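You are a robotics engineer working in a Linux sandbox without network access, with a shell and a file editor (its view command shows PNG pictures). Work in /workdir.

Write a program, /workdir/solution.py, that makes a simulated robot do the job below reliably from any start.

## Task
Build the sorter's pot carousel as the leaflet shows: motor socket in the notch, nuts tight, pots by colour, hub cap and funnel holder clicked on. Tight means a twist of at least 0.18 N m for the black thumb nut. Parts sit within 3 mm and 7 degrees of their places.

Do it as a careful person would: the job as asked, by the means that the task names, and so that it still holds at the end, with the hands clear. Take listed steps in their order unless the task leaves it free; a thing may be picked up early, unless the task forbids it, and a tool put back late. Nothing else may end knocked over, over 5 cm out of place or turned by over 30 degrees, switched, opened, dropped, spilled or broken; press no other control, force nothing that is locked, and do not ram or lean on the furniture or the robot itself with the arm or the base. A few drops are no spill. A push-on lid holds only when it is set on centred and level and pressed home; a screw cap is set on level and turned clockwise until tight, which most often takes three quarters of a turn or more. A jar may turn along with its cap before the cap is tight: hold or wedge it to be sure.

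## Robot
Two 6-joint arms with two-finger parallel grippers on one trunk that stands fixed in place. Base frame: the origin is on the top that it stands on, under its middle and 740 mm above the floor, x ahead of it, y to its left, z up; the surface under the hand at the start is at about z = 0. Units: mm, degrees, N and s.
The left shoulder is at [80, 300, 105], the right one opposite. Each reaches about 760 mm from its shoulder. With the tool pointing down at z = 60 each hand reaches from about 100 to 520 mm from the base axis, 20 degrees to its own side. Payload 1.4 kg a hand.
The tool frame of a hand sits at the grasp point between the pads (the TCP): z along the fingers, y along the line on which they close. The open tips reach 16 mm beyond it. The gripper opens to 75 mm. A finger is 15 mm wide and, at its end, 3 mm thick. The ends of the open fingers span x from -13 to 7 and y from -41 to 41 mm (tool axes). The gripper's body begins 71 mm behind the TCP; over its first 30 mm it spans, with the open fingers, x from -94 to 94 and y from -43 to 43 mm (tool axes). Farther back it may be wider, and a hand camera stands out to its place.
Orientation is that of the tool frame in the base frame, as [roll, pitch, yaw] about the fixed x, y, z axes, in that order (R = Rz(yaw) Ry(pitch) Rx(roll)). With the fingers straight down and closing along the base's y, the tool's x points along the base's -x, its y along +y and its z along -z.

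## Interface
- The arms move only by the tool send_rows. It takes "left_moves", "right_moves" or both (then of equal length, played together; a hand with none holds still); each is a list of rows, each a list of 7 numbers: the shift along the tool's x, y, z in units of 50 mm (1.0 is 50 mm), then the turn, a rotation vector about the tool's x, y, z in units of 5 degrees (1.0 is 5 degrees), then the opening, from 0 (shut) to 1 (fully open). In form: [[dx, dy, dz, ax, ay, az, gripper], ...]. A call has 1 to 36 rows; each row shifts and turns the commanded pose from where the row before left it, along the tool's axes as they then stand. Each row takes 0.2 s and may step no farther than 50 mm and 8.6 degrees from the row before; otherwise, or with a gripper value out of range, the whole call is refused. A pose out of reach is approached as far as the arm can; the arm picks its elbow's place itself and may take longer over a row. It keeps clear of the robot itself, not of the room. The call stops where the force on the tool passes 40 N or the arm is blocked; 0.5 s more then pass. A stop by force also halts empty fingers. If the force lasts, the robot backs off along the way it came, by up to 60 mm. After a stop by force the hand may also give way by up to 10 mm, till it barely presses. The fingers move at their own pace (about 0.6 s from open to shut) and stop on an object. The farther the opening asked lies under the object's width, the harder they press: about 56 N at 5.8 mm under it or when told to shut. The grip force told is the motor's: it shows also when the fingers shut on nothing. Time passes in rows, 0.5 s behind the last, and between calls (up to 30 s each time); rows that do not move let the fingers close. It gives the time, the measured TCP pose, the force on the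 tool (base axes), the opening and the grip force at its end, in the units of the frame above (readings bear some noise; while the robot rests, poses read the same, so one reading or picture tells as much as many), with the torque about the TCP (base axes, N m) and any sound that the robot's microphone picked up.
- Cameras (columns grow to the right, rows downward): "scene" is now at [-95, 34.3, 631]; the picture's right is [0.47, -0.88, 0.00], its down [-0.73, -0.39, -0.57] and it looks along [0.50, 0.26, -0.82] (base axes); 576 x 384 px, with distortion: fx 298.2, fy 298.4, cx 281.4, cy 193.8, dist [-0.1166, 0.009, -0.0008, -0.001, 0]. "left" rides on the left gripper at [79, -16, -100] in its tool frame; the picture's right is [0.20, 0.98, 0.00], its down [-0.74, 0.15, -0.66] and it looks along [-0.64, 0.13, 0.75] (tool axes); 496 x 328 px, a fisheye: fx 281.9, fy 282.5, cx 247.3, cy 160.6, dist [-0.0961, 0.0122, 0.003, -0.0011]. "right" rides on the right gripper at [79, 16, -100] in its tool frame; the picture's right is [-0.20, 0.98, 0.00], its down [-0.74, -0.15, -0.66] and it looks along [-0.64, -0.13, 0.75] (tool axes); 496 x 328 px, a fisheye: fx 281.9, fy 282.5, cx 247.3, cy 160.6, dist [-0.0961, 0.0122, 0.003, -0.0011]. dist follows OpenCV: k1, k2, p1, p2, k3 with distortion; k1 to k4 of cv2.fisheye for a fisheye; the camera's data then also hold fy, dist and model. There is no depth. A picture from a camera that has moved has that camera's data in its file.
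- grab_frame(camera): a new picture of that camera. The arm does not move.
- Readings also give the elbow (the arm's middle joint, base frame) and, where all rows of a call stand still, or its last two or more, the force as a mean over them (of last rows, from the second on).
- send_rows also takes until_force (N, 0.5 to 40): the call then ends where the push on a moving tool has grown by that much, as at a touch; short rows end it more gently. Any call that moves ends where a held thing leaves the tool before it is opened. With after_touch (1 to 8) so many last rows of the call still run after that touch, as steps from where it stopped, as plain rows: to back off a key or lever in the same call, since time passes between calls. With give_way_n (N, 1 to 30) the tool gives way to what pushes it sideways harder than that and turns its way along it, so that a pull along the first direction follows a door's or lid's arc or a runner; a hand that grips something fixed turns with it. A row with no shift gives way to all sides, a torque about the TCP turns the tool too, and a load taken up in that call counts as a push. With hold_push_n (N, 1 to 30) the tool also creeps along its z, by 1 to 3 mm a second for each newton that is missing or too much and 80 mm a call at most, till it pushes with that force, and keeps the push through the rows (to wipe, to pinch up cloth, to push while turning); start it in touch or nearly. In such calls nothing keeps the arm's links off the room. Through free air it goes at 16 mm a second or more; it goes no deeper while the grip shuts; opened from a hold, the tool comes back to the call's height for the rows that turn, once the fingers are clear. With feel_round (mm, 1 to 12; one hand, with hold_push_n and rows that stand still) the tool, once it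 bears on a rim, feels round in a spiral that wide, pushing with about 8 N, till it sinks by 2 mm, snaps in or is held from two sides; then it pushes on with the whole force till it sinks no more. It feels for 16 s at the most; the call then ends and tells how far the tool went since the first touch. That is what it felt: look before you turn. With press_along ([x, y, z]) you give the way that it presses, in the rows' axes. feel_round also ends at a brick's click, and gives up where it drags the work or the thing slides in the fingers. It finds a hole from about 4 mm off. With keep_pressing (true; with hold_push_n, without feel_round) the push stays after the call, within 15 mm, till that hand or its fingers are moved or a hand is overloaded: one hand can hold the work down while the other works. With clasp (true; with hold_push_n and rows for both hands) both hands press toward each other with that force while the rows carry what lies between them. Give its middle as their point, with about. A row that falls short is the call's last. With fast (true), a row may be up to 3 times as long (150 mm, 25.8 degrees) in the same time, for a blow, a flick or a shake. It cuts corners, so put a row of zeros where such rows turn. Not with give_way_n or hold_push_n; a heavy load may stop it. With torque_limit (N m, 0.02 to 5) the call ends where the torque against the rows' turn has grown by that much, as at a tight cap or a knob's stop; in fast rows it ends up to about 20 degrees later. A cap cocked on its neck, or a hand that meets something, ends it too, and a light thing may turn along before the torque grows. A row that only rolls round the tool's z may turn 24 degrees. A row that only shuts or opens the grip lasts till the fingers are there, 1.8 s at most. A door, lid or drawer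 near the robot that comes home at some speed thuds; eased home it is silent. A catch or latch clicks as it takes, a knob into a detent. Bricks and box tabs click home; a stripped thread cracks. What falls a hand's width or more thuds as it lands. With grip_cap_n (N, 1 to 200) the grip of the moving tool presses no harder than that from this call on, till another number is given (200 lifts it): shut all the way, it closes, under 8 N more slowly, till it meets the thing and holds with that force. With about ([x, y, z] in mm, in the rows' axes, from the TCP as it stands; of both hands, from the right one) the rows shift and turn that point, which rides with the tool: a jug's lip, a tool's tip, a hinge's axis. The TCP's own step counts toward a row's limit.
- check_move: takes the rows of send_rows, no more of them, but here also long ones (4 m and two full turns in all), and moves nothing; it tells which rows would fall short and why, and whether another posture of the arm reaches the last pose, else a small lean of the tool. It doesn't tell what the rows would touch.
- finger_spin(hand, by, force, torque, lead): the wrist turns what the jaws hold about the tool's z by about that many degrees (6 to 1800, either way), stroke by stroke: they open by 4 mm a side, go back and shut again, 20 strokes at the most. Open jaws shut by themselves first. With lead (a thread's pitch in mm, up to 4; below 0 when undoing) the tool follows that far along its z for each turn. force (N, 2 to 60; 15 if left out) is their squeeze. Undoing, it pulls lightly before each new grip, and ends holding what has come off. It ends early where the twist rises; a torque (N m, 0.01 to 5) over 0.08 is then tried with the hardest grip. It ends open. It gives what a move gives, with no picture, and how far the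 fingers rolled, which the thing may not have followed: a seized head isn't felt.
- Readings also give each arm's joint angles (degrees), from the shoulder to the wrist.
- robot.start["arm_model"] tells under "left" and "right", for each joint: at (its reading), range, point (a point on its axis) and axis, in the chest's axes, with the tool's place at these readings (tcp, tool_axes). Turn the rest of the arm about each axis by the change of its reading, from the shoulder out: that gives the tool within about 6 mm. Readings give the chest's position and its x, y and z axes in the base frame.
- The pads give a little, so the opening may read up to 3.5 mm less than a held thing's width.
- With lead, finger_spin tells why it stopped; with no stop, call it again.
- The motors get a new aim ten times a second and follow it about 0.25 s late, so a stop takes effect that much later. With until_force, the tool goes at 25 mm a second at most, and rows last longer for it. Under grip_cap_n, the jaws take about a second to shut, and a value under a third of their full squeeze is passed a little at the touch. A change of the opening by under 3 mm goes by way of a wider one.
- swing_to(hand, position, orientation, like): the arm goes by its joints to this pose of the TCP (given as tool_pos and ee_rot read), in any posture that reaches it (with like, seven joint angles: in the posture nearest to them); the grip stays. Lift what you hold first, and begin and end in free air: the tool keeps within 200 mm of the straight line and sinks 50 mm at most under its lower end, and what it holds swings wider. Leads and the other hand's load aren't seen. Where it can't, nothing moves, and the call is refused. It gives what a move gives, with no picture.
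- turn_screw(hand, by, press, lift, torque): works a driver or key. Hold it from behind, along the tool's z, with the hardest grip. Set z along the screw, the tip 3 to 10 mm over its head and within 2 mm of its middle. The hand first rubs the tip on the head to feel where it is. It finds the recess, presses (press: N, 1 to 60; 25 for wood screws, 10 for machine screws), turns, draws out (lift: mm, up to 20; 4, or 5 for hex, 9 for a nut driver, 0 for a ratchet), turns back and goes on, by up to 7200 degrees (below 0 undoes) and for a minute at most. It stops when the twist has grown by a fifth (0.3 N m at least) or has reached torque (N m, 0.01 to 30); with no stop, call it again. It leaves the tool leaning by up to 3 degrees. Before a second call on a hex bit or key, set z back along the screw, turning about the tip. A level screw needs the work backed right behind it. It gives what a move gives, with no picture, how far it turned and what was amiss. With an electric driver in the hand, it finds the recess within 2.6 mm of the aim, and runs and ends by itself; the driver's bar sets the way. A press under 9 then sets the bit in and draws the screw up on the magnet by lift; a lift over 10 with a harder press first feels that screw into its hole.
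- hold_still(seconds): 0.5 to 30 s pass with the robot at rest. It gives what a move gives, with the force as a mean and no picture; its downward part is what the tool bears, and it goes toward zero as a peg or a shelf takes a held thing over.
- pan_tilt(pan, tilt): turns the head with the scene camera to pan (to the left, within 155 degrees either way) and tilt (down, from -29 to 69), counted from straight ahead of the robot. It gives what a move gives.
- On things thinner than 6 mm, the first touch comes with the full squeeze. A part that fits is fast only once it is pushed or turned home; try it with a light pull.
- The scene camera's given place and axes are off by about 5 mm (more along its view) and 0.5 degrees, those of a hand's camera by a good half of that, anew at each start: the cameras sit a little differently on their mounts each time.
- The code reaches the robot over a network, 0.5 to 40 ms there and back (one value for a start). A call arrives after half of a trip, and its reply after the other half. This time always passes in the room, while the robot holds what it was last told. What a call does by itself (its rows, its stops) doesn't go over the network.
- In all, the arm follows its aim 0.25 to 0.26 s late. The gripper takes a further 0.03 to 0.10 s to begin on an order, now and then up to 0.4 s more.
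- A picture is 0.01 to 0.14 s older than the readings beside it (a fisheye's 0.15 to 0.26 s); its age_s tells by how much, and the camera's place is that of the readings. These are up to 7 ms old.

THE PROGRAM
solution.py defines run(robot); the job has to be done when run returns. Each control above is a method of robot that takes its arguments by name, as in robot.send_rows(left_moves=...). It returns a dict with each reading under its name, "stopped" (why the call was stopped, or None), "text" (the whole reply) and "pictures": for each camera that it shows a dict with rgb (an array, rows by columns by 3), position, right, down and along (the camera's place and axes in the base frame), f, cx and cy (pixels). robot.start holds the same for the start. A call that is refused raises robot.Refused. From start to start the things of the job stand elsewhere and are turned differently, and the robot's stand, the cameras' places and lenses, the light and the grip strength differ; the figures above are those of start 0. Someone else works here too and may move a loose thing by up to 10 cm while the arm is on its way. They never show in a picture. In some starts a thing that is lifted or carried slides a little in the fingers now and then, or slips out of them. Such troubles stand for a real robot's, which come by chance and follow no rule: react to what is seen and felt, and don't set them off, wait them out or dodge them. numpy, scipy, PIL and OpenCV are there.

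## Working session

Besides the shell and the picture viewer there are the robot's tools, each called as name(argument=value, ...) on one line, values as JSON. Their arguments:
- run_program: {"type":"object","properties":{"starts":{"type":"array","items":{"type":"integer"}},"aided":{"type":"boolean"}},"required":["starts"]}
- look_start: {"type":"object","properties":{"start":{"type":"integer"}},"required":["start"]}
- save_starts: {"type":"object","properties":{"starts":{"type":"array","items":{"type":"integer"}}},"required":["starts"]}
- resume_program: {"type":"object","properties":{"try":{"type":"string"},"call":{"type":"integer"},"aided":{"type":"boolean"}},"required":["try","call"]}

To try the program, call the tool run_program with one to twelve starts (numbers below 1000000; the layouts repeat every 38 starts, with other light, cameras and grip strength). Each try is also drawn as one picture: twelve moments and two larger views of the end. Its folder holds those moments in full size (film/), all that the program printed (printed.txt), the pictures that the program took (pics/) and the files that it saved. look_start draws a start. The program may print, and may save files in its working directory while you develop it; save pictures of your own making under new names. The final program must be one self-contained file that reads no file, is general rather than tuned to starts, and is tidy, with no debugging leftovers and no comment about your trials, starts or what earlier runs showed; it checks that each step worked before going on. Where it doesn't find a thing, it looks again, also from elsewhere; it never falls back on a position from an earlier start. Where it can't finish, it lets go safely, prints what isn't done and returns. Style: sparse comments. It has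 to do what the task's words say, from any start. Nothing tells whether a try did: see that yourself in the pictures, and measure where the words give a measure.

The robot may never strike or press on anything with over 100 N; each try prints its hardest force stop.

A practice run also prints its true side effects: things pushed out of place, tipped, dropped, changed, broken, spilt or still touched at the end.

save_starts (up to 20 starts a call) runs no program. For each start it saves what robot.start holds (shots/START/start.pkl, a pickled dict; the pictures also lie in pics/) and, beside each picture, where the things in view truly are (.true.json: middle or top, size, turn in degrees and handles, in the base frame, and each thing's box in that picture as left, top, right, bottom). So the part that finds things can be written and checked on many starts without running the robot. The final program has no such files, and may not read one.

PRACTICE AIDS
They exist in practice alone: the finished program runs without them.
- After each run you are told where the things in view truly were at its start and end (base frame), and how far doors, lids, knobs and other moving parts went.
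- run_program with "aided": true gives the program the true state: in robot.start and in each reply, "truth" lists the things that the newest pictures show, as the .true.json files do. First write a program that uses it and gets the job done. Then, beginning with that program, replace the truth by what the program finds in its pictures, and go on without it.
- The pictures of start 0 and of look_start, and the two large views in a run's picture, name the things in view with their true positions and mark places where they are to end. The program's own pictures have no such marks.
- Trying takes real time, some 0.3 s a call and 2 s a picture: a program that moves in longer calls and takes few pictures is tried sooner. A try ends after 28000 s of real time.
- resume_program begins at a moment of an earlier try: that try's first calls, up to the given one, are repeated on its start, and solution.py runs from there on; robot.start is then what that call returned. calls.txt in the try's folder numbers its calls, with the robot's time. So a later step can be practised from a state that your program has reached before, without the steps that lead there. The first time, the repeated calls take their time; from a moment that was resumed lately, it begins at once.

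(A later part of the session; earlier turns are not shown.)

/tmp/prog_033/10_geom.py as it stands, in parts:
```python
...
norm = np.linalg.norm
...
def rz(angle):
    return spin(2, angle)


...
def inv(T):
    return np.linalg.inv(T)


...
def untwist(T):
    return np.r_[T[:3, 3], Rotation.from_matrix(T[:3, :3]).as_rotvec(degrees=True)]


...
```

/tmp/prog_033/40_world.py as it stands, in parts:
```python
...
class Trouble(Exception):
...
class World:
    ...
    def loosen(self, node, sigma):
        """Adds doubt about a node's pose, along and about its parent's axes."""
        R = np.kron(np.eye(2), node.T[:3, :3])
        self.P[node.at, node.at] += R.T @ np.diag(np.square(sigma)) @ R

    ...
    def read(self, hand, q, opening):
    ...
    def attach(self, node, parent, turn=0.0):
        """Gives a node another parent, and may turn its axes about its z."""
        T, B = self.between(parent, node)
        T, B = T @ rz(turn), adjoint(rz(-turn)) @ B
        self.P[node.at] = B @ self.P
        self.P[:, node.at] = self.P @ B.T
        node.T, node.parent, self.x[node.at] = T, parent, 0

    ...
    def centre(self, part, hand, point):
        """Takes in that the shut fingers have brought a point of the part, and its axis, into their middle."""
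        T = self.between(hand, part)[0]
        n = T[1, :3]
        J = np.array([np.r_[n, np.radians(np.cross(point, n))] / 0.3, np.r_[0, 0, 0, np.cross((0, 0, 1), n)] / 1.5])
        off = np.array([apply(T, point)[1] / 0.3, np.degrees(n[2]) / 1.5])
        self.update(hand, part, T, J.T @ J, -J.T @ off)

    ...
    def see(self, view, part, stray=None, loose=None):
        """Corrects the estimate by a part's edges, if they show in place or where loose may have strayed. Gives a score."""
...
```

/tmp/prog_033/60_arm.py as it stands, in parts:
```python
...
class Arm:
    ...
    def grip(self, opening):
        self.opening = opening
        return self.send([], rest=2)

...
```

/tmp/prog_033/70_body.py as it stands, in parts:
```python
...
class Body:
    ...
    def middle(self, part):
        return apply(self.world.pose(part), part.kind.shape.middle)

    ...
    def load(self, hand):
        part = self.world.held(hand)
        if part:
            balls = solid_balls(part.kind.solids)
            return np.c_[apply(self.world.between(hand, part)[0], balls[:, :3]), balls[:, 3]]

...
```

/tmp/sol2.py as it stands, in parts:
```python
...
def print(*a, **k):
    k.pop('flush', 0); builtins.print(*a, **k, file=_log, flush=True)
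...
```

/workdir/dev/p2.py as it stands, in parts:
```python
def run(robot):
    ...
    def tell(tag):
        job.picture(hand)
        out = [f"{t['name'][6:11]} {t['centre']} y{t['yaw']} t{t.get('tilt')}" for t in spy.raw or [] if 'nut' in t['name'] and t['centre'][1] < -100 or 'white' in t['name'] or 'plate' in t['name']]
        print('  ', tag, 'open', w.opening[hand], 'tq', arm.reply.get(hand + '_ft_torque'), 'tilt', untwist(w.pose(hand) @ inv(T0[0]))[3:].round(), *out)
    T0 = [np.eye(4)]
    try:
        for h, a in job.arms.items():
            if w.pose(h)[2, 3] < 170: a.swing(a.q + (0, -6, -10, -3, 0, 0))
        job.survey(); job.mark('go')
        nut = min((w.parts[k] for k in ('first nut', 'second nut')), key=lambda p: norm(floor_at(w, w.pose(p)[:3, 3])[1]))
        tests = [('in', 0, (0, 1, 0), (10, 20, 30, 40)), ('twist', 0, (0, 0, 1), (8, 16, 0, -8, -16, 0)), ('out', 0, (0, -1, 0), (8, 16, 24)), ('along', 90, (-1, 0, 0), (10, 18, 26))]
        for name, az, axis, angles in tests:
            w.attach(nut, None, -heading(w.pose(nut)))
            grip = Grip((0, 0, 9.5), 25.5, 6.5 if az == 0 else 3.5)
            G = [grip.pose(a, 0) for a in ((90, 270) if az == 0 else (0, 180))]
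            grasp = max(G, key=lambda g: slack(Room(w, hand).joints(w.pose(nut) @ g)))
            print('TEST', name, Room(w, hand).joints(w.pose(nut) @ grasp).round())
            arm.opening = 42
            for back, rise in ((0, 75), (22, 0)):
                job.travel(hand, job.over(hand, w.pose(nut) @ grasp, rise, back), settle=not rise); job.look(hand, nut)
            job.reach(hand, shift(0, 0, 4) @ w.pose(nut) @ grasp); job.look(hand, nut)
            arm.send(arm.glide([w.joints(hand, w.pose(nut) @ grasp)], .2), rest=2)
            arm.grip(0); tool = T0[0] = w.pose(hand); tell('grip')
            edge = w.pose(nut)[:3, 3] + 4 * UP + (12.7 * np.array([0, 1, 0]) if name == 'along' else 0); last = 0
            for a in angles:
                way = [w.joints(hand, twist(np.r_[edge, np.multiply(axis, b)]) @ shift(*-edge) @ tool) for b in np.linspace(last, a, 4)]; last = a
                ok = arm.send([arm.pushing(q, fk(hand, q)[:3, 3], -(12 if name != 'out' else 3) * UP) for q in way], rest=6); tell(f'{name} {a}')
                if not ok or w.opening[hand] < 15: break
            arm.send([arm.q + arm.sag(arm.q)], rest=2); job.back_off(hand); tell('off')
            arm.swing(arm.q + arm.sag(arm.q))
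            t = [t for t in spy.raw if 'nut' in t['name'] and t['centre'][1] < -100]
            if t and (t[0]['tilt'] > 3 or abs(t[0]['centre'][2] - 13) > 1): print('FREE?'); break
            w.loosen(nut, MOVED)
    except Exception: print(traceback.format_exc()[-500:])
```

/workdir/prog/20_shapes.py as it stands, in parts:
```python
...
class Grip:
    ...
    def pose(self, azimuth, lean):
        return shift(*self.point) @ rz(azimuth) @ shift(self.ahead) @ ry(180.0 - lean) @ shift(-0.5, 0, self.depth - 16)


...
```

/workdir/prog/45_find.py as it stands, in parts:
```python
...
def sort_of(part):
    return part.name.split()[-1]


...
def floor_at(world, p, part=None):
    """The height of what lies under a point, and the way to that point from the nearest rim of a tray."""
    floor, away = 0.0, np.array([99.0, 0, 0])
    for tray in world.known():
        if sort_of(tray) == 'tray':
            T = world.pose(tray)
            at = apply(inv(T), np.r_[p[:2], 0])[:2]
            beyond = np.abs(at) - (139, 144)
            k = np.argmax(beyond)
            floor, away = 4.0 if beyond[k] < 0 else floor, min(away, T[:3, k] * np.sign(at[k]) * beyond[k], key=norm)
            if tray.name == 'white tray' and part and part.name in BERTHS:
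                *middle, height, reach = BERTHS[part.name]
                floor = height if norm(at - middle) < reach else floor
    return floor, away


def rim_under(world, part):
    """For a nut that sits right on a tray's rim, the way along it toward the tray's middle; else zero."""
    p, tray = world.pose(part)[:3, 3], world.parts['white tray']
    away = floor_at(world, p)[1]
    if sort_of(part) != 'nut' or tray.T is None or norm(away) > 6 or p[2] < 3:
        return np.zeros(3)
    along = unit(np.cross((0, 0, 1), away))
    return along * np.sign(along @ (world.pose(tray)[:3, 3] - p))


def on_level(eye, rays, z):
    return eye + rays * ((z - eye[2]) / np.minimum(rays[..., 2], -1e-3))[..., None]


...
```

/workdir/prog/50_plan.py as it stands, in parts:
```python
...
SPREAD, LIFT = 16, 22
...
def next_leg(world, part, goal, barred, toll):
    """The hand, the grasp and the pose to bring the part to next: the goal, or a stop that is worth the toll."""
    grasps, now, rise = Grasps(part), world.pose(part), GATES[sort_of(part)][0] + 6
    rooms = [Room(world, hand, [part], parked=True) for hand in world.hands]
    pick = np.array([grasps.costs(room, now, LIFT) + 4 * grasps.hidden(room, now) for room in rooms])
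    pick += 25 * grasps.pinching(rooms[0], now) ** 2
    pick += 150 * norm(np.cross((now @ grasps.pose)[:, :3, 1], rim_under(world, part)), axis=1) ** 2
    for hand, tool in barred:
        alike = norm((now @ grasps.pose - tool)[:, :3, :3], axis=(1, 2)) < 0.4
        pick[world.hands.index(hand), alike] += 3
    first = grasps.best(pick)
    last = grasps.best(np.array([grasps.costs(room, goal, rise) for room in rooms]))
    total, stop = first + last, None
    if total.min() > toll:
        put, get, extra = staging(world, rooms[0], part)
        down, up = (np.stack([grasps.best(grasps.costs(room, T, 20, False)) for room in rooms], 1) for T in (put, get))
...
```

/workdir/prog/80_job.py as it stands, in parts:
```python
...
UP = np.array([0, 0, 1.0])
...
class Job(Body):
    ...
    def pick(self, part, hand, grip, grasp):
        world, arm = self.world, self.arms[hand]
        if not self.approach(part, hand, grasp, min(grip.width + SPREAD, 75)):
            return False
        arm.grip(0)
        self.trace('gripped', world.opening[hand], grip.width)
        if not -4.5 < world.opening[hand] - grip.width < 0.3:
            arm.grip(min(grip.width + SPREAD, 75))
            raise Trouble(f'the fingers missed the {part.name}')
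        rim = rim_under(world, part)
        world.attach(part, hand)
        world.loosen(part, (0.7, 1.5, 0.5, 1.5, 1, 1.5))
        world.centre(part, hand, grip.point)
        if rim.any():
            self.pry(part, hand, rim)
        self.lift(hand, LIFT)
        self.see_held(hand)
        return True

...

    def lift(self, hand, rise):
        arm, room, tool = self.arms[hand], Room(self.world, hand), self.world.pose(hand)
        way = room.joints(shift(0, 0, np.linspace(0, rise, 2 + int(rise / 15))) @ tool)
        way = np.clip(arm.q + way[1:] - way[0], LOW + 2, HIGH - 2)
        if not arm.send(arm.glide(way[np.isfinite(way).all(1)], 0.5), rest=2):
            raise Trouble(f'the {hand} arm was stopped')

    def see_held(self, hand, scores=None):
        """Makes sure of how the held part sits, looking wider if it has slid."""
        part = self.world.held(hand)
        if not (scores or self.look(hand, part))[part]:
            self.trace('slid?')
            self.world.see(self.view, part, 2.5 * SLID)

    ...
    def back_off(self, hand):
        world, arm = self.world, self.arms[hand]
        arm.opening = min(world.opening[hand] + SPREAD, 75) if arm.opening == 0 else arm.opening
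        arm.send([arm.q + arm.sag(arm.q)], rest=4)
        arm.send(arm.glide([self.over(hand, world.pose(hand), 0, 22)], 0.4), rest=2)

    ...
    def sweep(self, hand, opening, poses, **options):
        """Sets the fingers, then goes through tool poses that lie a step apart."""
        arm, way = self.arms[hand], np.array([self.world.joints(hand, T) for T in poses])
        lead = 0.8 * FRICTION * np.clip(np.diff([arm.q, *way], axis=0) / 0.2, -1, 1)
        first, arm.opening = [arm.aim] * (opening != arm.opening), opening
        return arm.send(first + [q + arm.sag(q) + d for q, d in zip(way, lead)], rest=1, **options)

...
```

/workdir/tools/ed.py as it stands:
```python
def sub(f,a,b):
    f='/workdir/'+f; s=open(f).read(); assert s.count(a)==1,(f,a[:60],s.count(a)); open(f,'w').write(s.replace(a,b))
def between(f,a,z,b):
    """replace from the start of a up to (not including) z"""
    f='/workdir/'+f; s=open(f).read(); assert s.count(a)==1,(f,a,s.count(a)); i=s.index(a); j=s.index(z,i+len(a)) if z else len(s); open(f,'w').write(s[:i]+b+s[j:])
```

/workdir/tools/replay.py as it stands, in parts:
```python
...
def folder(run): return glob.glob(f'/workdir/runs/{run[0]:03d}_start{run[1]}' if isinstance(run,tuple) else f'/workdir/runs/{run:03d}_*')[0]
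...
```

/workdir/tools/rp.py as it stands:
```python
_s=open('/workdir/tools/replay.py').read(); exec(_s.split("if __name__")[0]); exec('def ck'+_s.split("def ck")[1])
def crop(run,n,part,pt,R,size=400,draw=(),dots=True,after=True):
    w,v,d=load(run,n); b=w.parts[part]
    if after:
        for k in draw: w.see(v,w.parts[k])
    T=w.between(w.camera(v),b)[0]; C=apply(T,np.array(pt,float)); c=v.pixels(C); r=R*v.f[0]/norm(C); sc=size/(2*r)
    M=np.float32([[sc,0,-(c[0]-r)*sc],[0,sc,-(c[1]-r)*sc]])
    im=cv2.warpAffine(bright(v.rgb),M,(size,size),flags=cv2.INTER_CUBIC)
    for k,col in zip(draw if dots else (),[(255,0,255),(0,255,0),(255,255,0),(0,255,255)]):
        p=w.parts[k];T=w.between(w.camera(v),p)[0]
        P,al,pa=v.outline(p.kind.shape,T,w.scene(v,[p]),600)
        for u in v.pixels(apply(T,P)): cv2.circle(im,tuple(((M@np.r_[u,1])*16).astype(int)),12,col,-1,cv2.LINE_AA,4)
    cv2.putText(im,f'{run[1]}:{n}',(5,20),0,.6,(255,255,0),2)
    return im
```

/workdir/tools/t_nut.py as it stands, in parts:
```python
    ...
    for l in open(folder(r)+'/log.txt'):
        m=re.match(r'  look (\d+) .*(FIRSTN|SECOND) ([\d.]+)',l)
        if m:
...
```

run_program(starts=[24,62], aided=true)

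```text
start 24: the program ran to its end; ended at 172 s after 105 calls; force stops 2, the hardest at 40 N; side effects: none; picture: runs/035_start24/film.png
truly, at the start (base frame, mm): carousel base middle [348.0, 155.0, 94.0], turned -166.0 degrees; stepper motor middle [258.0, -41.0, 53.0], turned -90.0 degrees; motor plate middle [342.0, -98.0, 15.0], turned -90.0 degrees; turntable middle [386.0, 460.0, 15.0], turned -89.0 degrees; red sorting pot middle [181.0, 421.0, 18.0], turned 165.0 degrees; yellow sorting pot middle [319.0, 318.0, 22.0], turned -119.0 degrees; green sorting pot middle [98.0, 484.0, 18.0], turned 155.0 degrees; blue sorting pot middle [235.0, 320.0, 22.0], turned -16.0 degrees; feed funnel middle [576.0, -156.0, 23.0], turned 39.0 degrees; black thumb nut middle [181.0, -31.0, 7.0], turned 114.0 degrees; black thumb nut middle [211.0, -182.0, 13.0], turned 90.0 degrees; hub cap middle [400.0, 336.0, 12.0], turned -72.0 degrees; funnel holder middle [434.0, -133.0, 14.0], turned -11.0 degrees; grey pot tray middle [349.0, 418.0, 5.0], turned -89.0 degrees; teal club t-shirt middle [331.0, -442.0, 39.0], its own corners (two of the hem, then the upper outer ends) [[412.0, -447.0, 6.0], [336.0, -465.0, 5.0], [315.0, -344.0, 5.0], [392.0, -515.0, 7.0]], the middle of its top edge [239.0, -389.0, 6.0], 17% lying open; shirt basket middle [340.0, -432.0, 40.0], turned 180.0 degrees
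truly, at the end (base frame, mm): carousel base middle [348.0, 155.0, 94.0], turned -166.0 degrees; stepper motor middle [257.0, -41.0, 53.0], turned -91.0 degrees; motor plate middle [340.0, -100.0, 15.0], turned -91.0 degrees; turntable middle [386.0, 460.0, 15.0], turned -89.0 degrees; red sorting pot middle [181.0, 421.0, 18.0], turned 165.0 degrees; yellow sorting pot middle [319.0, 318.0, 22.0], turned -119.0 degrees; blue sorting pot middle [235.0, 320.0, 22.0], turned -16.0 degrees; feed funnel middle [576.0, -156.0, 23.0], turned 39.0 degrees; black thumb nut middle [181.0, -31.0, 7.0], turned 114.0 degrees; black thumb nut middle [210.0, -181.0, 13.0], turned 89.0 degrees; hub cap middle [400.0, 336.0, 12.0], turned -72.0 degrees; funnel holder middle [428.0, -139.0, 14.0], turned -13.0 degrees; white motor tray middle [349.0, -134.0, 20.0], turned -91.0 degrees; shirt basket middle [340.0, -432.0, 40.0], turned 180.0 degrees; teal club t-shirt middle [331.0, -442.0, 39.0], its own corners (two of the hem, then the upper outer ends) [[412.0, -447.0, 6.0], [336.0, -465.0, 5.0], [315.0, -344.0, 5.0], [392.0, -515.0, 7.0]], the middle of its top edge [239.0, -389.0, 6.0], 17% lying open; grey pot tray middle [349.0, 418.0, 5.0], turned -89.0 degrees

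start 62: the program ran to its end; ended at 182 s after 111 calls; force stops 3, the hardest at 40 N; side effects: none; picture: runs/035_start62/film.png
truly, at the start (base frame, mm): carousel base middle [348.0, 155.0, 94.0], turned -166.0 degrees; stepper motor middle [258.0, -41.0, 53.0], turned -90.0 degrees; motor plate middle [342.0, -98.0, 15.0], turned -90.0 degrees; turntable middle [386.0, 460.0, 15.0], turned -89.0 degrees; red sorting pot middle [181.0, 421.0, 18.0], turned 165.0 degrees; yellow sorting pot middle [319.0, 318.0, 22.0], turned -119.0 degrees; green sorting pot middle [98.0, 484.0, 18.0], turned 155.0 degrees; blue sorting pot middle [235.0, 320.0, 22.0], turned -16.0 degrees; feed funnel middle [576.0, -156.0, 23.0], turned 39.0 degrees; black thumb nut middle [181.0, -31.0, 7.0], turned 114.0 degrees; black thumb nut middle [211.0, -182.0, 13.0], turned 90.0 degrees; hub cap middle [400.0, 336.0, 12.0], turned -72.0 degrees; funnel holder middle [434.0, -133.0, 14.0], turned -11.0 degrees; grey pot tray middle [349.0, 418.0, 5.0], turned -89.0 degrees; teal club t-shirt middle [331.0, -442.0, 39.0], its own corners (two of the hem, then the upper outer ends) [[412.0, -447.0, 6.0], [336.0, -465.0, 5.0], [315.0, -344.0, 5.0], [392.0, -515.0, 7.0]], the middle of its top edge [239.0, -389.0, 6.0], 17% lying open; shirt basket middle [340.0, -432.0, 40.0], turned 180.0 degrees
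truly, at the end (base frame, mm): carousel base middle [348.0, 155.0, 94.0], turned -166.0 degrees; stepper motor middle [250.0, -42.0, 53.0], turned -92.0 degrees; motor plate middle [334.0, -101.0, 15.0], turned -92.0 degrees; turntable middle [386.0, 460.0, 15.0], turned -89.0 degrees; red sorting pot middle [181.0, 421.0, 18.0], turned 165.0 degrees; yellow sorting pot middle [319.0, 318.0, 22.0], turned -119.0 degrees; blue sorting pot middle [235.0, 320.0, 22.0], turned -16.0 degrees; feed funnel middle [576.0, -156.0, 23.0], turned 39.0 degrees; black thumb nut middle [181.0, -31.0, 7.0], turned 114.0 degrees; black thumb nut middle [205.0, -184.0, 14.0], turned 90.0 degrees; hub cap middle [400.0, 336.0, 12.0], turned -72.0 degrees; funnel holder middle [423.0, -139.0, 14.0], turned -12.0 degrees; white motor tray middle [344.0, -136.0, 20.0], turned -90.0 degrees; shirt basket middle [340.0, -432.0, 40.0], turned 180.0 degrees; teal club t-shirt middle [331.0, -442.0, 39.0], its own corners (two of the hem, then the upper outer ends) [[412.0, -447.0, 6.0], [336.0, -465.0, 5.0], [315.0, -344.0, 5.0], [392.0, -515.0, 7.0]], the middle of its top edge [239.0, -389.0, 6.0], 17% lying open; grey pot tray middle [349.0, 418.0, 5.0], turned -89.0 degrees
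```

```bash
cd /workdir; for s in 24 62; do echo == $s; sed -n '/^CK/,$p' runs/035_start$s/log.txt | grep -v "  look" | cut -c1-230; done
```

```text
== 24
CK 20 go  t=31 cpu=41 real=73
TEST in [ 44.  -3. 131.  54.  86. -46.]
   grip open 24.9 tq [0.08, 0.05, -0.1] tilt [-0. -0.  0.] plate [342.0, -98.0, 15.0] y-90.0 t0 thumb [211.0, -182.0, 13.0] y90.0 t0 motor [350.0, -133.0, 20.0] y-90.0 t0
   in 10 open 25.5 tq [-0.04, -0.49, 0.0] tilt [ 0.  9. -0.] plate [342.0, -98.0, 15.0] y-90.0 t0 thumb [212.0, -182.0, 13.0] y90.0 t4 motor [350.0, -133.0, 20.0] y-90.0 t0
   in 20 open 26.2 tq [0.04, -0.6, -0.08] tilt [-0. 19. -1.] plate [342.0, -98.0, 15.0] y-90.0 t0 thumb [212.0, -182.0, 13.0] y90.0 t5 motor [350.0, -133.0, 20.0] y-90.0 t0
   in 30 open 26.2 tq [0.07, -0.42, -0.15] tilt [-0. 28. -1.] plate [342.0, -98.0, 15.0] y-90.0 t0 thumb [212.0, -182.0, 14.0] y90.0 t3 motor [350.0, -133.0, 20.0] y-90.0 t0
   TEXT 37 send_rows stopped in row 7 (right hand): the force on the tool passed its limit at 40 N (the readings are from after the stop); the commanded pose is now the measured one
   in 40 open 14.8 tq [-0.03, 0.18, 0.0] tilt [ 0. 39. -0.] plate [341.0, -99.0, 15.0] y-91.0 t0 thumb [210.0, -181.0, 14.0] y90.0 t5 motor [350.0, -133.0, 20.0] y-90.0 t0
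   off open 30.8 tq [0.0, -0.03, -0.03] tilt [ 3. 35.  1.] plate [341.0, -99.0, 15.0] y-91.0 t0 thumb [211.0, -181.0, 14.0] y90.0 t0 motor [350.0, -133.0, 20.0] y-90.0 t0
TEST twist [ 48.  -5. 133.  52.  91. -45.]
   grip open 24.7 tq [-0.06, 0.01, 0.04] tilt [-0.  0.  0.] plate [341.0, -99.0, 15.0] y-91.0 t0 thumb [211.0, -181.0, 14.0] y90.0 t0 motor [350.0, -133.0, 20.0] y-90.0 t0
   twist 8 open 24.7 tq [-0.06, 0.02, -0.7] tilt [0. 0. 3.] plate [341.0, -99.0, 15.0] y-91.0 t0 thumb [211.0, -181.0, 14.0] y90.0 t1 motor [350.0, -133.0, 20.0] y-90.0 t0
   twist 16 open 24.1 tq [-0.05, -0.02, -0.54] tilt [ 0.  0. 12.] plate [341.0, -99.0, 15.0] y-91.0 t0 thumb [211.0, -181.0, 13.0] y90.0 t1 motor [350.0, -133.0, 20.0] y-90.0 t0
   twist 0 open 24.3 tq [-0.06, -0.01, 0.95] tilt [-1.  0.  7.] plate [341.0, -99.0, 15.0] y-91.0 t0 thumb [211.0, -181.0, 13.0] y89.0 t1 motor [350.0, -133.0, 20.0] y-90.0 t0
   twist -8 open 24.7 tq [-0.03, 0.04, 0.8] tilt [-0.  0. -2.] plate [341.0, -99.0, 15.0] y-91.0 t0 thumb [211.0, -181.0, 13.0] y89.0 t1 motor [350.0, -133.0, 20.0] y-90.0 t0
   twist -16 open 24.3 tq [-0.04, 0.09, 0.52] tilt [ -1.  -0. -12.] plate [341.0, -99.0, 15.0] y-91.0 t0 thumb [211.0, -181.0, 13.0] y89.0 t0 motor [350.0, -133.0, 20.0] y-90.0 t0
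   twist 0 open 24.5 tq [-0.07, 0.02, -1.02] tilt [-0.  0. -7.] plate [341.0, -99.0, 15.0] y-91.0 t0 thumb [211.0, -181.0, 13.0] y90.0 t0 motor [350.0, -133.0, 20.0] y-90.0 t0
   off open 40.5 tq [0.03, -0.05, -0.01] tilt [-0. -0. -8.] plate [341.0, -99.0, 15.0] y-91.0 t0 thumb [211.0, -181.0, 13.0] y90.0 t0 motor [350.0, -133.0, 20.0] y-90.0 t0
TEST out [ 48.  -5. 133.  52.  91. -45.]
   grip open 24.7 tq [-0.04, 0.01, -0.03] tilt [ 0. -0. -0.] plate [341.0, -99.0, 15.0] y-91.0 t0 thumb [211.0, -181.0, 13.0] y90.0 t0 motor [350.0, -133.0, 20.0] y-90.0 t0
   out 8 open 25.1 tq [-0.03, 0.32, -0.02] tilt [ 0. -7.  0.] plate [340.0, -99.0, 15.0] y-91.0 t0 thumb [210.0, -181.0, 13.0] y90.0 t3 motor [349.0, -133.0, 20.0] y-90.0 t0
   out 16 open 25.8 tq [-0.02, 0.34, -0.01] tilt [  0. -15.   0.] plate [340.0, -99.0, 15.0] y-91.0 t0 thumb [209.0, -181.0, 13.0] y89.0 t4 motor [348.0, -134.0, 20.0] y-91.0 t0
   out 24 open 26.2 tq [0.01, 0.37, 0.0] tilt [ -0. -23.  -0.] plate [339.0, -100.0, 15.0] y-91.0 t0 thumb [207.0, -181.0, 13.0] y89.0 t4 motor [347.0, -134.0, 20.0] y-91.0 t0
   off open 42.4 tq [0.04, 0.05, 0.02] tilt [  0. -25.  -0.] plate [339.0, -100.0, 15.0] y-91.0 t0 thumb [208.0, -181.0, 13.0] y89.0 t0 motor [347.0, -134.0, 20.0] y-91.0 t0
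TEST along [ 32.  -4. 132.  52.  91.  29.]
   grip open 24.9 tq [-0.02, -0.01, 0.02] tilt [-0.  0. -0.] plate [339.0, -100.0, 15.0] y-91.0 t0 thumb [208.0, -181.0, 13.0] y89.0 t0 motor [347.0, -135.0, 20.0] y-91.0 t0
   TEXT 99 send_rows stopped in row 4 (right hand): the force on the tool passed its limit at 40 N (the readings are from after the stop); the commanded pose is now the measured one
   along 10 open 24.9 tq [0.17, -0.17, -0.08] tilt [-2. -0.  0.] plate [340.0, -100.0, 15.0] y-91.0 t0 thumb [210.0, -181.0, 13.0] y89.0 t2 motor [349.0, -134.0, 20.0] y-91.0 t0
   off open 41.2 tq [-0.01, -0.01, 0.06] tilt [-2. -0.  0.] plate [340.0, -100.0, 15.0] y-91.0 t0 thumb [210.0, -181.0, 13.0] y89.0 t1 motor [349.0, -134.0, 20.0] y-91.0 t0
== 62
CK 20 go  t=31 cpu=41 real=71
TEST in [ 44.  -2. 131.  54.  87. -46.]
   grip open 24.6 tq [0.1, 0.07, -0.12] tilt [-0. -0. -0.] plate [342.0, -98.0, 15.0] y-90.0 t0 thumb [211.0, -182.0, 13.0] y90.0 t0 motor [350.0, -133.0, 20.0] y-90.0 t0
   in 10 open 25.4 tq [0.08, -0.63, 0.0] tilt [ 0.  9. -0.] plate [342.0, -98.0, 15.0] y-90.0 t0 thumb [212.0, -182.0, 13.0] y90.0 t5 motor [350.0, -133.0, 20.0] y-90.0 t0
   in 20 open 26.1 tq [0.01, -0.53, -0.17] tilt [ 0. 19. -1.] plate [342.0, -98.0, 15.0] y-90.0 t0 thumb [212.0, -182.0, 13.0] y90.0 t5 motor [350.0, -133.0, 20.0] y-90.0 t0
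   in 30 open 26.1 tq [0.16, -0.44, -0.22] tilt [-0. 28. -1.] plate [342.0, -98.0, 15.0] y-90.0 t0 thumb [212.0, -182.0, 14.0] y90.0 t3 motor [350.0, -133.0, 20.0] y-90.0 t0
   TEXT 36 send_rows stopped in row 7 (right hand): the force on the tool passed its limit at 40 N (the readings are from after the stop); the commanded pose is now the measured one
   in 40 open 0.0 tq [-0.04, 0.05, 0.03] tilt [ 0. 38.  1.] plate [337.0, -99.0, 15.0] y-91.0 t0 thumb [207.0, -181.0, 13.0] y89.0 t4 motor [345.0, -133.0, 20.0] y-90.0 t0
   off open 16.0 tq [0.03, 0.02, -0.07] tilt [ 3. 36.  1.] plate [337.0, -99.0, 15.0] y-91.0 t0 thumb [206.0, -181.0, 13.0] y90.0 t0 motor [345.0, -133.0, 20.0] y-90.0 t0
TEST twist [ 49.  -5. 133.  51.  92. -44.]
   grip open 24.6 tq [0.09, 0.02, -0.03] tilt [-0. -0.  0.] plate [337.0, -99.0, 15.0] y-91.0 t0 thumb [207.0, -182.0, 13.0] y90.0 t0 motor [345.0, -133.0, 20.0] y-90.0 t0
   twist 8 open 24.6 tq [0.03, -0.04, -0.78] tilt [0. 0. 2.] plate [337.0, -99.0, 15.0] y-91.0 t0 thumb [207.0, -182.0, 13.0] y90.0 t0 motor [345.0, -133.0, 20.0] y-90.0 t0
   twist 16 open 24.6 tq [0.01, -0.02, -0.51] tilt [ 1.  0. 12.] plate [337.0, -99.0, 15.0] y-91.0 t0 thumb [207.0, -182.0, 13.0] y90.0 t0 motor [345.0, -133.0, 20.0] y-90.0 t0
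   twist 0 open 24.6 tq [0.0, 0.03, 0.78] tilt [-0.  0.  6.] plate [337.0, -99.0, 15.0] y-91.0 t0 thumb [207.0, -182.0, 13.0] y89.0 t1 motor [345.0, -133.0, 20.0] y-90.0 t0
   twist -8 open 24.6 tq [0.01, 0.05, 0.59] tilt [ 0.  0. -3.] plate [337.0, -99.0, 15.0] y-91.0 t0 thumb [207.0, -182.0, 13.0] y89.0 t0 motor [345.0, -133.0, 20.0] y-90.0 t0
   twist -16 open 24.2 tq [-0.06, 0.04, 0.55] tilt [  0.   0. -12.] plate [337.0, -99.0, 15.0] y-91.0 t0 thumb [207.0, -182.0, 13.0] y89.0 t0 motor [345.0, -133.0, 20.0] y-90.0 t0
   twist 0 open 24.2 tq [-0.01, 0.0, -0.98] tilt [ 0.  0. -7.] plate [337.0, -99.0, 15.0] y-91.0 t0 thumb [207.0, -182.0, 13.0] y90.0 t0 motor [345.0, -133.0, 20.0] y-90.0 t0
   off open 40.2 tq [0.03, -0.01, -0.01] tilt [ 0. -0. -8.] plate [337.0, -99.0, 15.0] y-91.0 t0 thumb [207.0, -182.0, 13.0] y90.0 t0 motor [345.0, -133.0, 20.0] y-90.0 t0
TEST out [ 49.  -6. 134.  51.  92. -44.]
   grip open 24.6 tq [-0.04, 0.03, -0.04] tilt [0. 0. 0.] plate [337.0, -99.0, 15.0] y-91.0 t0 thumb [207.0, -182.0, 13.0] y90.0 t0 motor [346.0, -133.0, 20.0] y-90.0 t0
   out 8 open 25.0 tq [0.01, 0.29, 0.01] tilt [ 0. -7.  0.] plate [337.0, -99.0, 15.0] y-91.0 t0 thumb [206.0, -182.0, 13.0] y90.0 t3 motor [345.0, -133.0, 20.0] y-90.0 t0
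   out 16 open 25.7 tq [-0.02, 0.41, -0.04] tilt [  1. -15.  -0.] plate [336.0, -99.0, 15.0] y-92.0 t0 thumb [205.0, -181.0, 13.0] y89.0 t4 motor [344.0, -134.0, 20.0] y-91.0 t0
   out 24 open 26.1 tq [-0.11, 0.48, -0.03] tilt [  0. -23.   0.] plate [335.0, -99.0, 15.0] y-92.0 t0 thumb [204.0, -181.0, 14.0] y89.0 t5 motor [343.0, -134.0, 21.0] y-91.0 t0
   off open 42.1 tq [0.04, 0.02, 0.03] tilt [  0. -24.  -0.] plate [335.0, -100.0, 15.0] y-92.0 t0 thumb [205.0, -181.0, 13.0] y89.0 t0 motor [344.0, -134.0, 20.0] y-91.0 t0
TEST along [ 33.  -5. 133.  52.  92.  31.]
   grip open 24.6 tq [0.01, 0.04, -0.03] tilt [ 0.  0. -0.] plate [335.0, -100.0, 15.0] y-92.0 t0 thumb [205.0, -182.0, 13.0] y89.0 t0 motor [344.0, -134.0, 20.0] y-91.0 t0
   along 10 open 25.0 tq [0.62, 0.03, 0.02] tilt [-9.  0.  0.] plate [335.0, -100.0, 15.0] y-92.0 t0 thumb [205.0, -181.0, 14.0] y89.0 t3 motor [344.0, -134.0, 20.0] y-91.0 t0
   along 18 open 25.7 tq [0.6, 0.05, 0.1] tilt [-17.   0.   0.] plate [335.0, -100.0, 15.0] y-92.0 t0 thumb [205.0, -181.0, 14.0] y89.0 t5 motor [344.0, -134.0, 20.0] y-91.0 t0
   TEXT 105 send_rows stopped in row 6 (right hand): the force on the tool passed its limit at 40 N (the readings are from after the stop); the commanded pose is now the measured one
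   along 26 open 0.0 tq [0.02, 0.06, -0.05] tilt [-23.   0.   0.] plate [335.0, -100.0, 15.0] y-92.0 t0 thumb [205.0, -183.0, 14.0] y90.0 t6 motor [344.0, -136.0, 20.0] y-90.0 t0
   TEXT 108 send_rows stopped in row 3 (right hand): the force on the tool passed its limit at 40 N (the readings are from after the stop); the commanded pose is now the measured one
   off open 16.0 tq [0.02, -0.02, 0.0] tilt [-24.  -0.   0.] plate [334.0, -101.0, 15.0] y-92.0 t0 thumb [205.0, -184.0, 14.0] y90.0 t6 motor [344.0, -136.0, 20.0] y-90.0 t0
FREE?
```

```bash
cd /workdir; python3 - <<'E'
s=open('/workdir/dev/p2.py').read()
s=s.replace("""tests = [('in', 0, (0, 1, 0), (10, 20, 30, 40)), ('twist', 0, (0, 0, 1), (8, 16, 0, -8, -16, 0)), ('out', 0, (0, -1, 0), (8, 16, 24)), ('along', 90, (-1, 0, 0), (10, 18, 26))]""",
"""tests = [('along', 90, (-1, 0, 0), (12, 12, 12, 16, 16, 20, 20, 0, -12, -12, -16, -16, -20, 0, 16, 20, 24))] * 2""")
s=s.replace("-(12 if name != 'out' else 3) * UP) for q in way], rest=6); tell","-4 * UP) for q in way], rest=25 if a else 2); tell")
s=s.replace("+ (12.7 * np.array([0, 1, 0]) if name == 'along' else 0)","")
s=s.replace(" or 'plate' in t['name']","")
s=s.replace("if not ok or w.opening[hand] < 15: break","if w.opening[hand] < 15: break")
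open('/workdir/dev/p3.py','w').write(s)
E
./mk hooks p3
```

```text
2450 solution.py
```

run_program(starts=[62,100], aided=true)

```text
start 62: the program ran to its end; ended at 129 s after 72 calls; force stops 9, the hardest at 40 N; side effects: none; picture: runs/036_start62/film.png
truly, at the start (base frame, mm): carousel base middle [348.0, 155.0, 94.0], turned -166.0 degrees; stepper motor middle [258.0, -41.0, 53.0], turned -90.0 degrees; motor plate middle [342.0, -98.0, 15.0], turned -90.0 degrees; turntable middle [386.0, 460.0, 15.0], turned -89.0 degrees; red sorting pot middle [181.0, 421.0, 18.0], turned 165.0 degrees; yellow sorting pot middle [319.0, 318.0, 22.0], turned -119.0 degrees; green sorting pot middle [98.0, 484.0, 18.0], turned 155.0 degrees; blue sorting pot middle [235.0, 320.0, 22.0], turned -16.0 degrees; feed funnel middle [576.0, -156.0, 23.0], turned 39.0 degrees; black thumb nut middle [181.0, -31.0, 7.0], turned 114.0 degrees; black thumb nut middle [211.0, -182.0, 13.0], turned 90.0 degrees; hub cap middle [400.0, 336.0, 12.0], turned -72.0 degrees; funnel holder middle [434.0, -133.0, 14.0], turned -11.0 degrees; grey pot tray middle [349.0, 418.0, 5.0], turned -89.0 degrees; teal club t-shirt middle [331.0, -442.0, 39.0], its own corners (two of the hem, then the upper outer ends) [[412.0, -447.0, 6.0], [336.0, -465.0, 5.0], [315.0, -344.0, 5.0], [392.0, -515.0, 7.0]], the middle of its top edge [239.0, -389.0, 6.0], 17% lying open; shirt basket middle [340.0, -432.0, 40.0], turned 180.0 degrees
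truly, at the end (base frame, mm): carousel base middle [348.0, 155.0, 94.0], turned -166.0 degrees; stepper motor middle [263.0, -42.0, 53.0], turned -88.0 degrees; motor plate middle [343.0, -98.0, 15.0], turned -89.0 degrees; turntable middle [386.0, 460.0, 15.0], turned -89.0 degrees; red sorting pot middle [181.0, 421.0, 18.0], turned 165.0 degrees; yellow sorting pot middle [319.0, 318.0, 22.0], turned -119.0 degrees; blue sorting pot middle [235.0, 320.0, 22.0], turned -16.0 degrees; feed funnel middle [576.0, -156.0, 23.0], turned 39.0 degrees; black thumb nut middle [181.0, -31.0, 7.0], turned 114.0 degrees; black thumb nut middle [227.0, -185.0, 13.0], turned 93.0 degrees; hub cap middle [400.0, 336.0, 12.0], turned -72.0 degrees; funnel holder middle [427.0, -153.0, 14.0], turned -30.0 degrees; white motor tray middle [364.0, -129.0, 20.0], turned -87.0 degrees; shirt basket middle [340.0, -432.0, 40.0], turned 180.0 degrees; teal club t-shirt middle [331.0, -442.0, 39.0], its own corners (two of the hem, then the upper outer ends) [[412.0, -447.0, 6.0], [336.0, -465.0, 5.0], [315.0, -344.0, 5.0], [392.0, -515.0, 7.0]], the middle of its top edge [239.0, -389.0, 6.0], 17% lying open; grey pot tray middle [349.0, 418.0, 5.0], turned -89.0 degrees

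start 100: the program ran to its end; ended at 132 s after 69 calls; force stops 8, the hardest at 40 N; side effects: none; picture: runs/036_start100/film.png
truly, at the start (base frame, mm): carousel base middle [348.0, 155.0, 94.0], turned -166.0 degrees; stepper motor middle [258.0, -41.0, 53.0], turned -90.0 degrees; motor plate middle [342.0, -98.0, 15.0], turned -90.0 degrees; turntable middle [386.0, 460.0, 15.0], turned -89.0 degrees; red sorting pot middle [181.0, 421.0, 18.0], turned 165.0 degrees; yellow sorting pot middle [319.0, 318.0, 22.0], turned -119.0 degrees; green sorting pot middle [98.0, 484.0, 18.0], turned 155.0 degrees; blue sorting pot middle [235.0, 320.0, 22.0], turned -16.0 degrees; feed funnel middle [576.0, -156.0, 23.0], turned 39.0 degrees; black thumb nut middle [181.0, -31.0, 7.0], turned 114.0 degrees; black thumb nut middle [211.0, -182.0, 13.0], turned 90.0 degrees; hub cap middle [400.0, 336.0, 12.0], turned -72.0 degrees; funnel holder middle [434.0, -133.0, 14.0], turned -11.0 degrees; grey pot tray middle [349.0, 418.0, 5.0], turned -89.0 degrees; teal club t-shirt middle [331.0, -442.0, 39.0], its own corners (two of the hem, then the upper outer ends) [[412.0, -447.0, 6.0], [336.0, -465.0, 5.0], [315.0, -344.0, 5.0], [392.0, -515.0, 7.0]], the middle of its top edge [239.0, -389.0, 6.0], 17% lying open; shirt basket middle [340.0, -432.0, 40.0], turned 180.0 degrees
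truly, at the end (base frame, mm): carousel base middle [348.0, 155.0, 94.0], turned -166.0 degrees; stepper motor middle [265.0, -46.0, 53.0], turned -87.0 degrees; motor plate middle [345.0, -101.0, 15.0], turned -89.0 degrees; turntable middle [386.0, 460.0, 15.0], turned -89.0 degrees; red sorting pot middle [181.0, 421.0, 18.0], turned 165.0 degrees; yellow sorting pot middle [319.0, 318.0, 22.0], turned -119.0 degrees; blue sorting pot middle [235.0, 320.0, 22.0], turned -16.0 degrees; feed funnel middle [576.0, -156.0, 23.0], turned 39.0 degrees; black thumb nut middle [181.0, -31.0, 7.0], turned 114.0 degrees; black thumb nut middle [232.0, -189.0, 13.0], turned 94.0 degrees; hub cap middle [400.0, 336.0, 12.0], turned -72.0 degrees; funnel holder middle [432.0, -151.0, 14.0], turned -25.0 degrees; white motor tray middle [367.0, -130.0, 20.0], turned -86.0 degrees; shirt basket middle [340.0, -432.0, 40.0], turned 180.0 degrees; teal club t-shirt middle [331.0, -442.0, 39.0], its own corners (two of the hem, then the upper outer ends) [[412.0, -447.0, 6.0], [336.0, -465.0, 5.0], [315.0, -344.0, 5.0], [392.0, -515.0, 7.0]], the middle of its top edge [239.0, -389.0, 6.0], 17% lying open; grey pot tray middle [349.0, 418.0, 5.0], turned -89.0 degrees
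```

```bash
cd /workdir; for s in 62 100; do echo == $s; sed -n '/^CK/,$p' runs/036_start$s/log.txt | grep -v "  look" | cut -c1-170 | sed 's/\.0//g'; done
```

```text
== 62
CK 20 go  t=31 cpu=42 real=70
TEST along [ 29.   0. 129.  55.  87.  29.]
  settle miss [1.6 0.8 0.9] [ 0.   0.3 -0.5  0.1  0.  -0. ]
  settle miss [-1.9 -0.4 -0.7] [ 0.3 -0.   0.2  0.1  0.1 -0.1]
   grip open 24.6 tq [01, -03, -03] tilt [ 0.  0. -0.] thumb [211, -182, 13] y90 t0 motor [350, -133, 20] y-90 t0
   TEXT 32 send_rows stopped in row 8 (right hand): the force on the tool passed its limit at 40 N (the readings are from after the stop); the commanded pose is now the m
   along 12 open 25.4 tq [0.5, -09, -09] tilt [-10.   1.  -2.] thumb [211, -179, 13] y90 t2 motor [349, -131, 20] y-90 t0
   TEXT 34 send_rows stopped in row 4 (right hand): the force on the tool passed its limit at 40 N (the readings are from after the stop); the commanded pose is now the m
   along 12 open 25.4 tq [0.58, -0.14, -09] tilt [-11.   1.  -3.] thumb [211, -179, 13] y90 t2 motor [350, -131, 20] y-90 t0
   TEXT 36 send_rows stopped in row 5 (right hand): the force on the tool passed its limit at 40 N (the readings are from after the stop); the commanded pose is now the m
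   along 12 open 25.4 tq [0.49, -07, -0.1] tilt [-11.   0.  -3.] thumb [212, -179, 13] y90 t2 motor [351, -131, 20] y-90 t0
   TEXT 38 send_rows stopped in row 21 (right hand): the force on the tool passed its limit at 40 N (the readings are from after the stop); the commanded pose is now the 
   along 16 open 25.7 tq [0.25, -0.12, -02] tilt [-15.  -0.  -3.] thumb [216, -179, 13] y91 t2 motor [354, -129, 20] y-89 t0
   TEXT 40 send_rows stopped in row 3 (right hand): the force on the tool passed its limit at 40 N (the readings are from after the stop); the commanded pose is now the m
   along 16 open 25.4 tq [0.32, -0.4, -0.46] tilt [-15.  -0.  -3.] thumb [216, -180, 13] y91 t3 motor [354, -129, 20] y-89 t0
   TEXT 42 send_rows stopped in row 7 (right hand): the held thing left the tool; the commanded pose is now the measured one
   along 20 open 0 tq [0, -05, -01] tilt [-17.  -1.  -1.] thumb [217, -183, 13] y91 t0 motor [355, -131, 20] y-89 t0
   off open 16 tq [02, -03, 06] tilt [-17.  -1.  -1.] thumb [217, -183, 13] y91 t0 motor [355, -131, 20] y-89 t0
TEST along [ 32.  -4. 132.  52.  92.  29.]
   grip open 24.6 tq [01, 05, -07] tilt [-0. -0. -0.] thumb [217, -183, 13] y91 t0 motor [355, -131, 20] y-89 t0
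   TEXT 58 send_rows stopped in row 5 (right hand): the force on the tool passed its limit at 40 N (the readings are from after the stop); the commanded pose is now the m
   along 12 open 25.4 tq [0.39, -05, 01] tilt [-8.  0. -0.] thumb [217, -182, 13] y91 t2 motor [355, -131, 20] y-89 t0
   TEXT 60 send_rows stopped in row 7 (right hand): the force on the tool passed its limit at 40 N (the readings are from after the stop); the commanded pose is now the m
   along 12 open 25.4 tq [0.49, -03, -09] tilt [-11.  -0.  -2.] thumb [218, -182, 13] y91 t2 motor [356, -130, 20] y-89 t0
   along 12 open 25.4 tq [0.44, -09, -0.24] tilt [-12.  -1.  -1.] thumb [223, -182, 13] y92 t2 motor [360, -129, 20] y-88 t0
   TEXT 64 send_rows stopped in row 12 (right hand): the force on the tool passed its limit at 40 N (the readings are from after the stop); the commanded pose is now the 
   along 16 open 25.7 tq [0.45, -05, -0.12] tilt [-15.  -1.  -3.] thumb [225, -182, 13] y92 t2 motor [362, -128, 20] y-88 t0
   TEXT 66 send_rows stopped in row 19 (right hand): the force on the tool passed its limit at 40 N (the readings are from after the stop); the commanded pose is now the 
   along 16 open 0 tq [03, 06, -05] tilt [-14.  -1.  -1.] thumb [227, -185, 13] y93 t0 motor [364, -129, 20] y-87 t0
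   off open 16 tq [06, 01, 04] tilt [-15.  -1.  -1.] thumb [227, -185, 13] y93 t0 motor [364, -129, 20] y-87 t0
== 100
CK 20 go  t=31 cpu=41 real=68
TEST along [ 30.  -2. 130.  53.  88.  30.]
   grip open 24.7 tq [02, -02, -03] tilt [ 0.  0. -0.] thumb [211, -182, 13] y90 t0 motor [350, -133, 20] y-90 t0
   along 12 open 25.5 tq [0.48, -06, -0.31] tilt [-12.  -1.  -2.] thumb [215, -181, 13] y91 t2 motor [353, -131, 20] y-90 t0
   TEXT 32 send_rows stopped in row 1 (right hand): the force on the tool passed its limit at 40 N (the readings are from after the stop); the commanded pose is now the m
   along 12 open 25.5 tq [0.42, -0.1, -03] tilt [-12.  -1.  -3.] thumb [215, -181, 13] y90 t2 motor [353, -131, 20] y-90 t0
   TEXT 34 send_rows stopped in row 9 (right hand): the force on the tool passed its limit at 40 N (the readings are from after the stop); the commanded pose is now the m
   along 12 open 25.5 tq [0.35, -0.35, -0.49] tilt [-12.  -0.  -3.] thumb [217, -181, 13] y91 t2 motor [354, -131, 20] y-89 t0
   TEXT 36 send_rows stopped in row 15 (right hand): the force on the tool passed its limit at 40 N (the readings are from after the stop); the commanded pose is now the 
   along 16 open 25.5 tq [0.52, -08, -06] tilt [-16.  -1.  -3.] thumb [219, -181, 13] y91 t2 motor [356, -130, 20] y-89 t0
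   TEXT 38 send_rows stopped in row 25 (right hand): the held thing left the tool; the commanded pose is now the measured one
   along 16 open 0 tq [0, 03, 01] tilt [-14.   1.  -0.] thumb [221, -183, 13] y91 t0 motor [358, -130, 20] y-89 t0
   off open 16.1 tq [04, -01, 01] tilt [-13.  -0.  -0.] thumb [221, -183, 13] y91 t0 motor [358, -130, 20] y-89 t0
TEST along [ 32.  -4. 132.  52.  92.  29.]
   grip open 24.7 tq [-03, -03, 01] tilt [ 0. -0. -0.] thumb [221, -182, 13] y91 t0 motor [358, -130, 20] y-89 t0
   TEXT 55 send_rows stopped in row 7 (right hand): the force on the tool passed its limit at 40 N (the readings are from after the stop); the commanded pose is now the m
   along 12 open 25.2 tq [0.54, -04, -0.11] tilt [-11.   0.  -1.] thumb [221, -181, 13] y91 t2 motor [358, -129, 20] y-89 t0
   TEXT 57 send_rows stopped in row 4 (right hand): the force on the tool passed its limit at 40 N (the readings are from after the stop); the commanded pose is now the m
   along 12 open 25.2 tq [0.6, -0.16, -0.1] tilt [-11.  -0.  -3.] thumb [222, -181, 13] y92 t2 motor [359, -128, 20] y-89 t0
   TEXT 59 send_rows stopped in row 11 (right hand): the force on the tool passed its limit at 40 N (the readings are from after the stop); the commanded pose is now the 
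   along 12 open 25.5 tq [0.46, -0.13, -08] tilt [-11.  -1.  -3.] thumb [224, -181, 13] y92 t2 motor [361, -128, 20] y-88 t0
   TEXT 61 send_rows stopped in row 19 (right hand): the force on the tool passed its limit at 40 N (the readings are from after the stop); the commanded pose is now the 
   along 16 open 25.7 tq [0.29, 0.12, -0.12] tilt [-15.  -1.  -3.] thumb [227, -181, 13] y92 t2 motor [364, -126, 20] y-88 t0
   TEXT 63 send_rows stopped in row 28 (right hand): the force on the tool passed its limit at 40 N (the readings are from after the stop); the commanded pose is now the 
   along 16 open 0 tq [09, 03, 02] tilt [-13.  -1.  -2.] thumb [231, -183, 13] y93 t0 motor [367, -126, 20] y-87 t0
   off open 16.1 tq [0.11, 03, 01] tilt [-13.  -0.  -2.] thumb [232, -189, 13] y94 t0 motor [367, -130, 20] y-86 t0
```

```bash
cd /workdir; export OMP_NUM_THREADS=1 OPENBLAS_NUM_THREADS=1; cat > /tmp/h7.py <<'E'
exec(open('/workdir/tools/rp.py').read())
import re
for run,nut in (((26,62),'second nut'),((33,123),'second nut'),((33,150),'second nut'),((29,93),'second nut'),((29,94),'second nut'),((26,52),'first nut'),((26,41),'second nut')):
    L=open(folder(run)+'/log.txt').read(); L=L[L.index(nut+'  t='):]
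    L=L[L.index('gripped'):]
    n=int(re.findall(r'look (\d+)',L)[0])
    w,v,d=load(run,n); t=w.parts['white tray']; a=w.pose(t); s=w.see(v,t)
    print(run,n,round(s,2),untwist(inv(a)@w.pose(t)).round(1))
E
python3 /tmp/h7.py
```

```text
(26, 62) 239 0.7 [ 0.1 -0.3 -0.1 -0.1  0.   0. ]
(33, 123) 234 0.87 [ 0.4 -0.1 -0.1 -0.   0.   0. ]
(33, 150) 225 0.61 [ 0.1  0.  -0.1 -0.  -0.  -0.1]
(29, 93) 229 0.74 [-0.1  0.   0.1  0.   0.  -0. ]
(29, 94) 217 0.71 [-0.7  0.4  0.3  0.   0.   0. ]
(26, 52) 126 0.66 [ 0.1 -0.1 -0.1 -0.  -0.  -0.1]
(26, 41) 225 0.82 [-0.3  0.2  0.1  0.   0.1  0. ]
```

```bash
cd /workdir; export OMP_NUM_THREADS=1 OPENBLAS_NUM_THREADS=1; python3 - <<'E'
exec(open('/workdir/tools/ed.py').read())
between('prog/45_find.py','def rim_under(world, part):','def on_level(eye','')
sub('prog/50_plan.py', '''    pick += 150 * norm(np.cross((now @ grasps.pose)[:, :3, 1], rim_under(world, part)), axis=1) ** 2
''','')
between('prog/80_job.py','        rim = rim_under(world, part)\n','    def lift(self','''        on_rim = sort_of(part) == 'nut' and norm(floor_at(world, self.middle(part))[1]) < 5
        if on_rim and not self.sweep(hand, 0, world.pose(hand) @ rz(np.array([5, 10, 15])), torque_limit=0.35):
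            self.back_off(hand)
            raise Trouble(f"the {part.name} is wedged on a tray's rim")
        world.attach(part, hand)
        world.loosen(part, (0.7, 1.5, 0.5, 1.5, 1, 1.5))
        world.centre(part, hand, grip.point)
        self.lift(hand, LIFT)
        self.see_held(hand)
        return True

''')
E
grep -n "def pick" -A26 prog/80_job.py
```

```text
51:    def pick(self, part, hand, grip, grasp):
52-        world, arm = self.world, self.arms[hand]
53-        if not self.approach(part, hand, grasp, min(grip.width + SPREAD, 75)):
54-            return False
55-        arm.grip(0)
56-        self.trace('gripped', world.opening[hand], grip.width)
57-        if not -4.5 < world.opening[hand] - grip.width < 0.3:
58-            arm.grip(min(grip.width + SPREAD, 75))
59-            raise Trouble(f'the fingers missed the {part.name}')
60-        on_rim = sort_of(part) == 'nut' and norm(floor_at(world, self.middle(part))[1]) < 5
61-        if on_rim and not self.sweep(hand, 0, world.pose(hand) @ rz(np.array([5, 10, 15])), torque_limit=0.35):
62-            self.back_off(hand)
63-            raise Trouble(f"the {part.name} is wedged on a tray's rim")
64-        world.attach(part, hand)
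65-        world.loosen(part, (0.7, 1.5, 0.5, 1.5, 1, 1.5))
66-        world.centre(part, hand, grip.point)
67-        self.lift(hand, LIFT)
68-        self.see_held(hand)
69-        return True
70-
71-    def lift(self, hand, rise):
72-        arm, room, tool = self.arms[hand], Room(self.world, hand), self.world.pose(hand)
73-        way = room.joints(shift(0, 0, np.linspace(0, rise, 2 + int(rise / 15))) @ tool)
74-        way = np.clip(arm.q + way[1:] - way[0], LOW + 2, HIGH - 2)
75-        if not arm.send(arm.glide(way[np.isfinite(way).all(1)], 0.5), rest=2):
76-            raise Trouble(f'the {hand} arm was stopped')
77-
```

```bash
cd /workdir; ./mk hooks full; python3 tools/names.py; rm -rf /tmp/prog_037; cp -r prog /tmp/prog_037; cat tools/sum
```

```text
2410 solution.py
unused globals: ['all_truth', 'finger_shape', 'os', 'pot_kind', 'qfine', 'resume', 'sheet', 'sys']
unused methods: []
stored, never read: ['last', 'truth']
unknown attrs: ['MORE', 'SIZE', 'min']
#!/bin/bash
# tools/sum RUN : one block per start
for d in /workdir/runs/$(printf %03d $1)_*; do echo "== ${d##*/}"; python3 - $d <<'P'
import sys,re
out=[];last=None
for l in open(sys.argv[1]+'/log.txt'):
    l=l.rstrip()
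    if l.startswith('CK'): m=re.match(r'CK (\d+) (.*?)  t=(\d+) cpu=(\d+) real=(\d+)',l); out.append(f'{m[2].replace(" ","")[:4]}@{m[1]}/{m[3]}s'+(f' cpu{m[4]} real{m[5]}' if m[2]=='end' else ''))
    elif 'TROUBLE' in l or l.startswith(('Stopped','Not done','The ','Traceback')) or 'Error' in l: out.append('\n   '+l[:130]+'\n  ')
    elif ' leg ' in l and (l.endswith('True') or 'right' in l): out.append('('+l.split()[-2][0].upper()+'+'*l.endswith('True')+')')
    elif 'TEXT' in l and ('left the tool' in l or 'thud' in l or 'passed its limit' in l or 'short' in l or 'crack' in l): out.append('\n   '+l.strip()[:140]+'\n  ')
print('  ',' '.join(out).replace('\n   \n','\n').replace('\n  \n','\n'))
P
done
```

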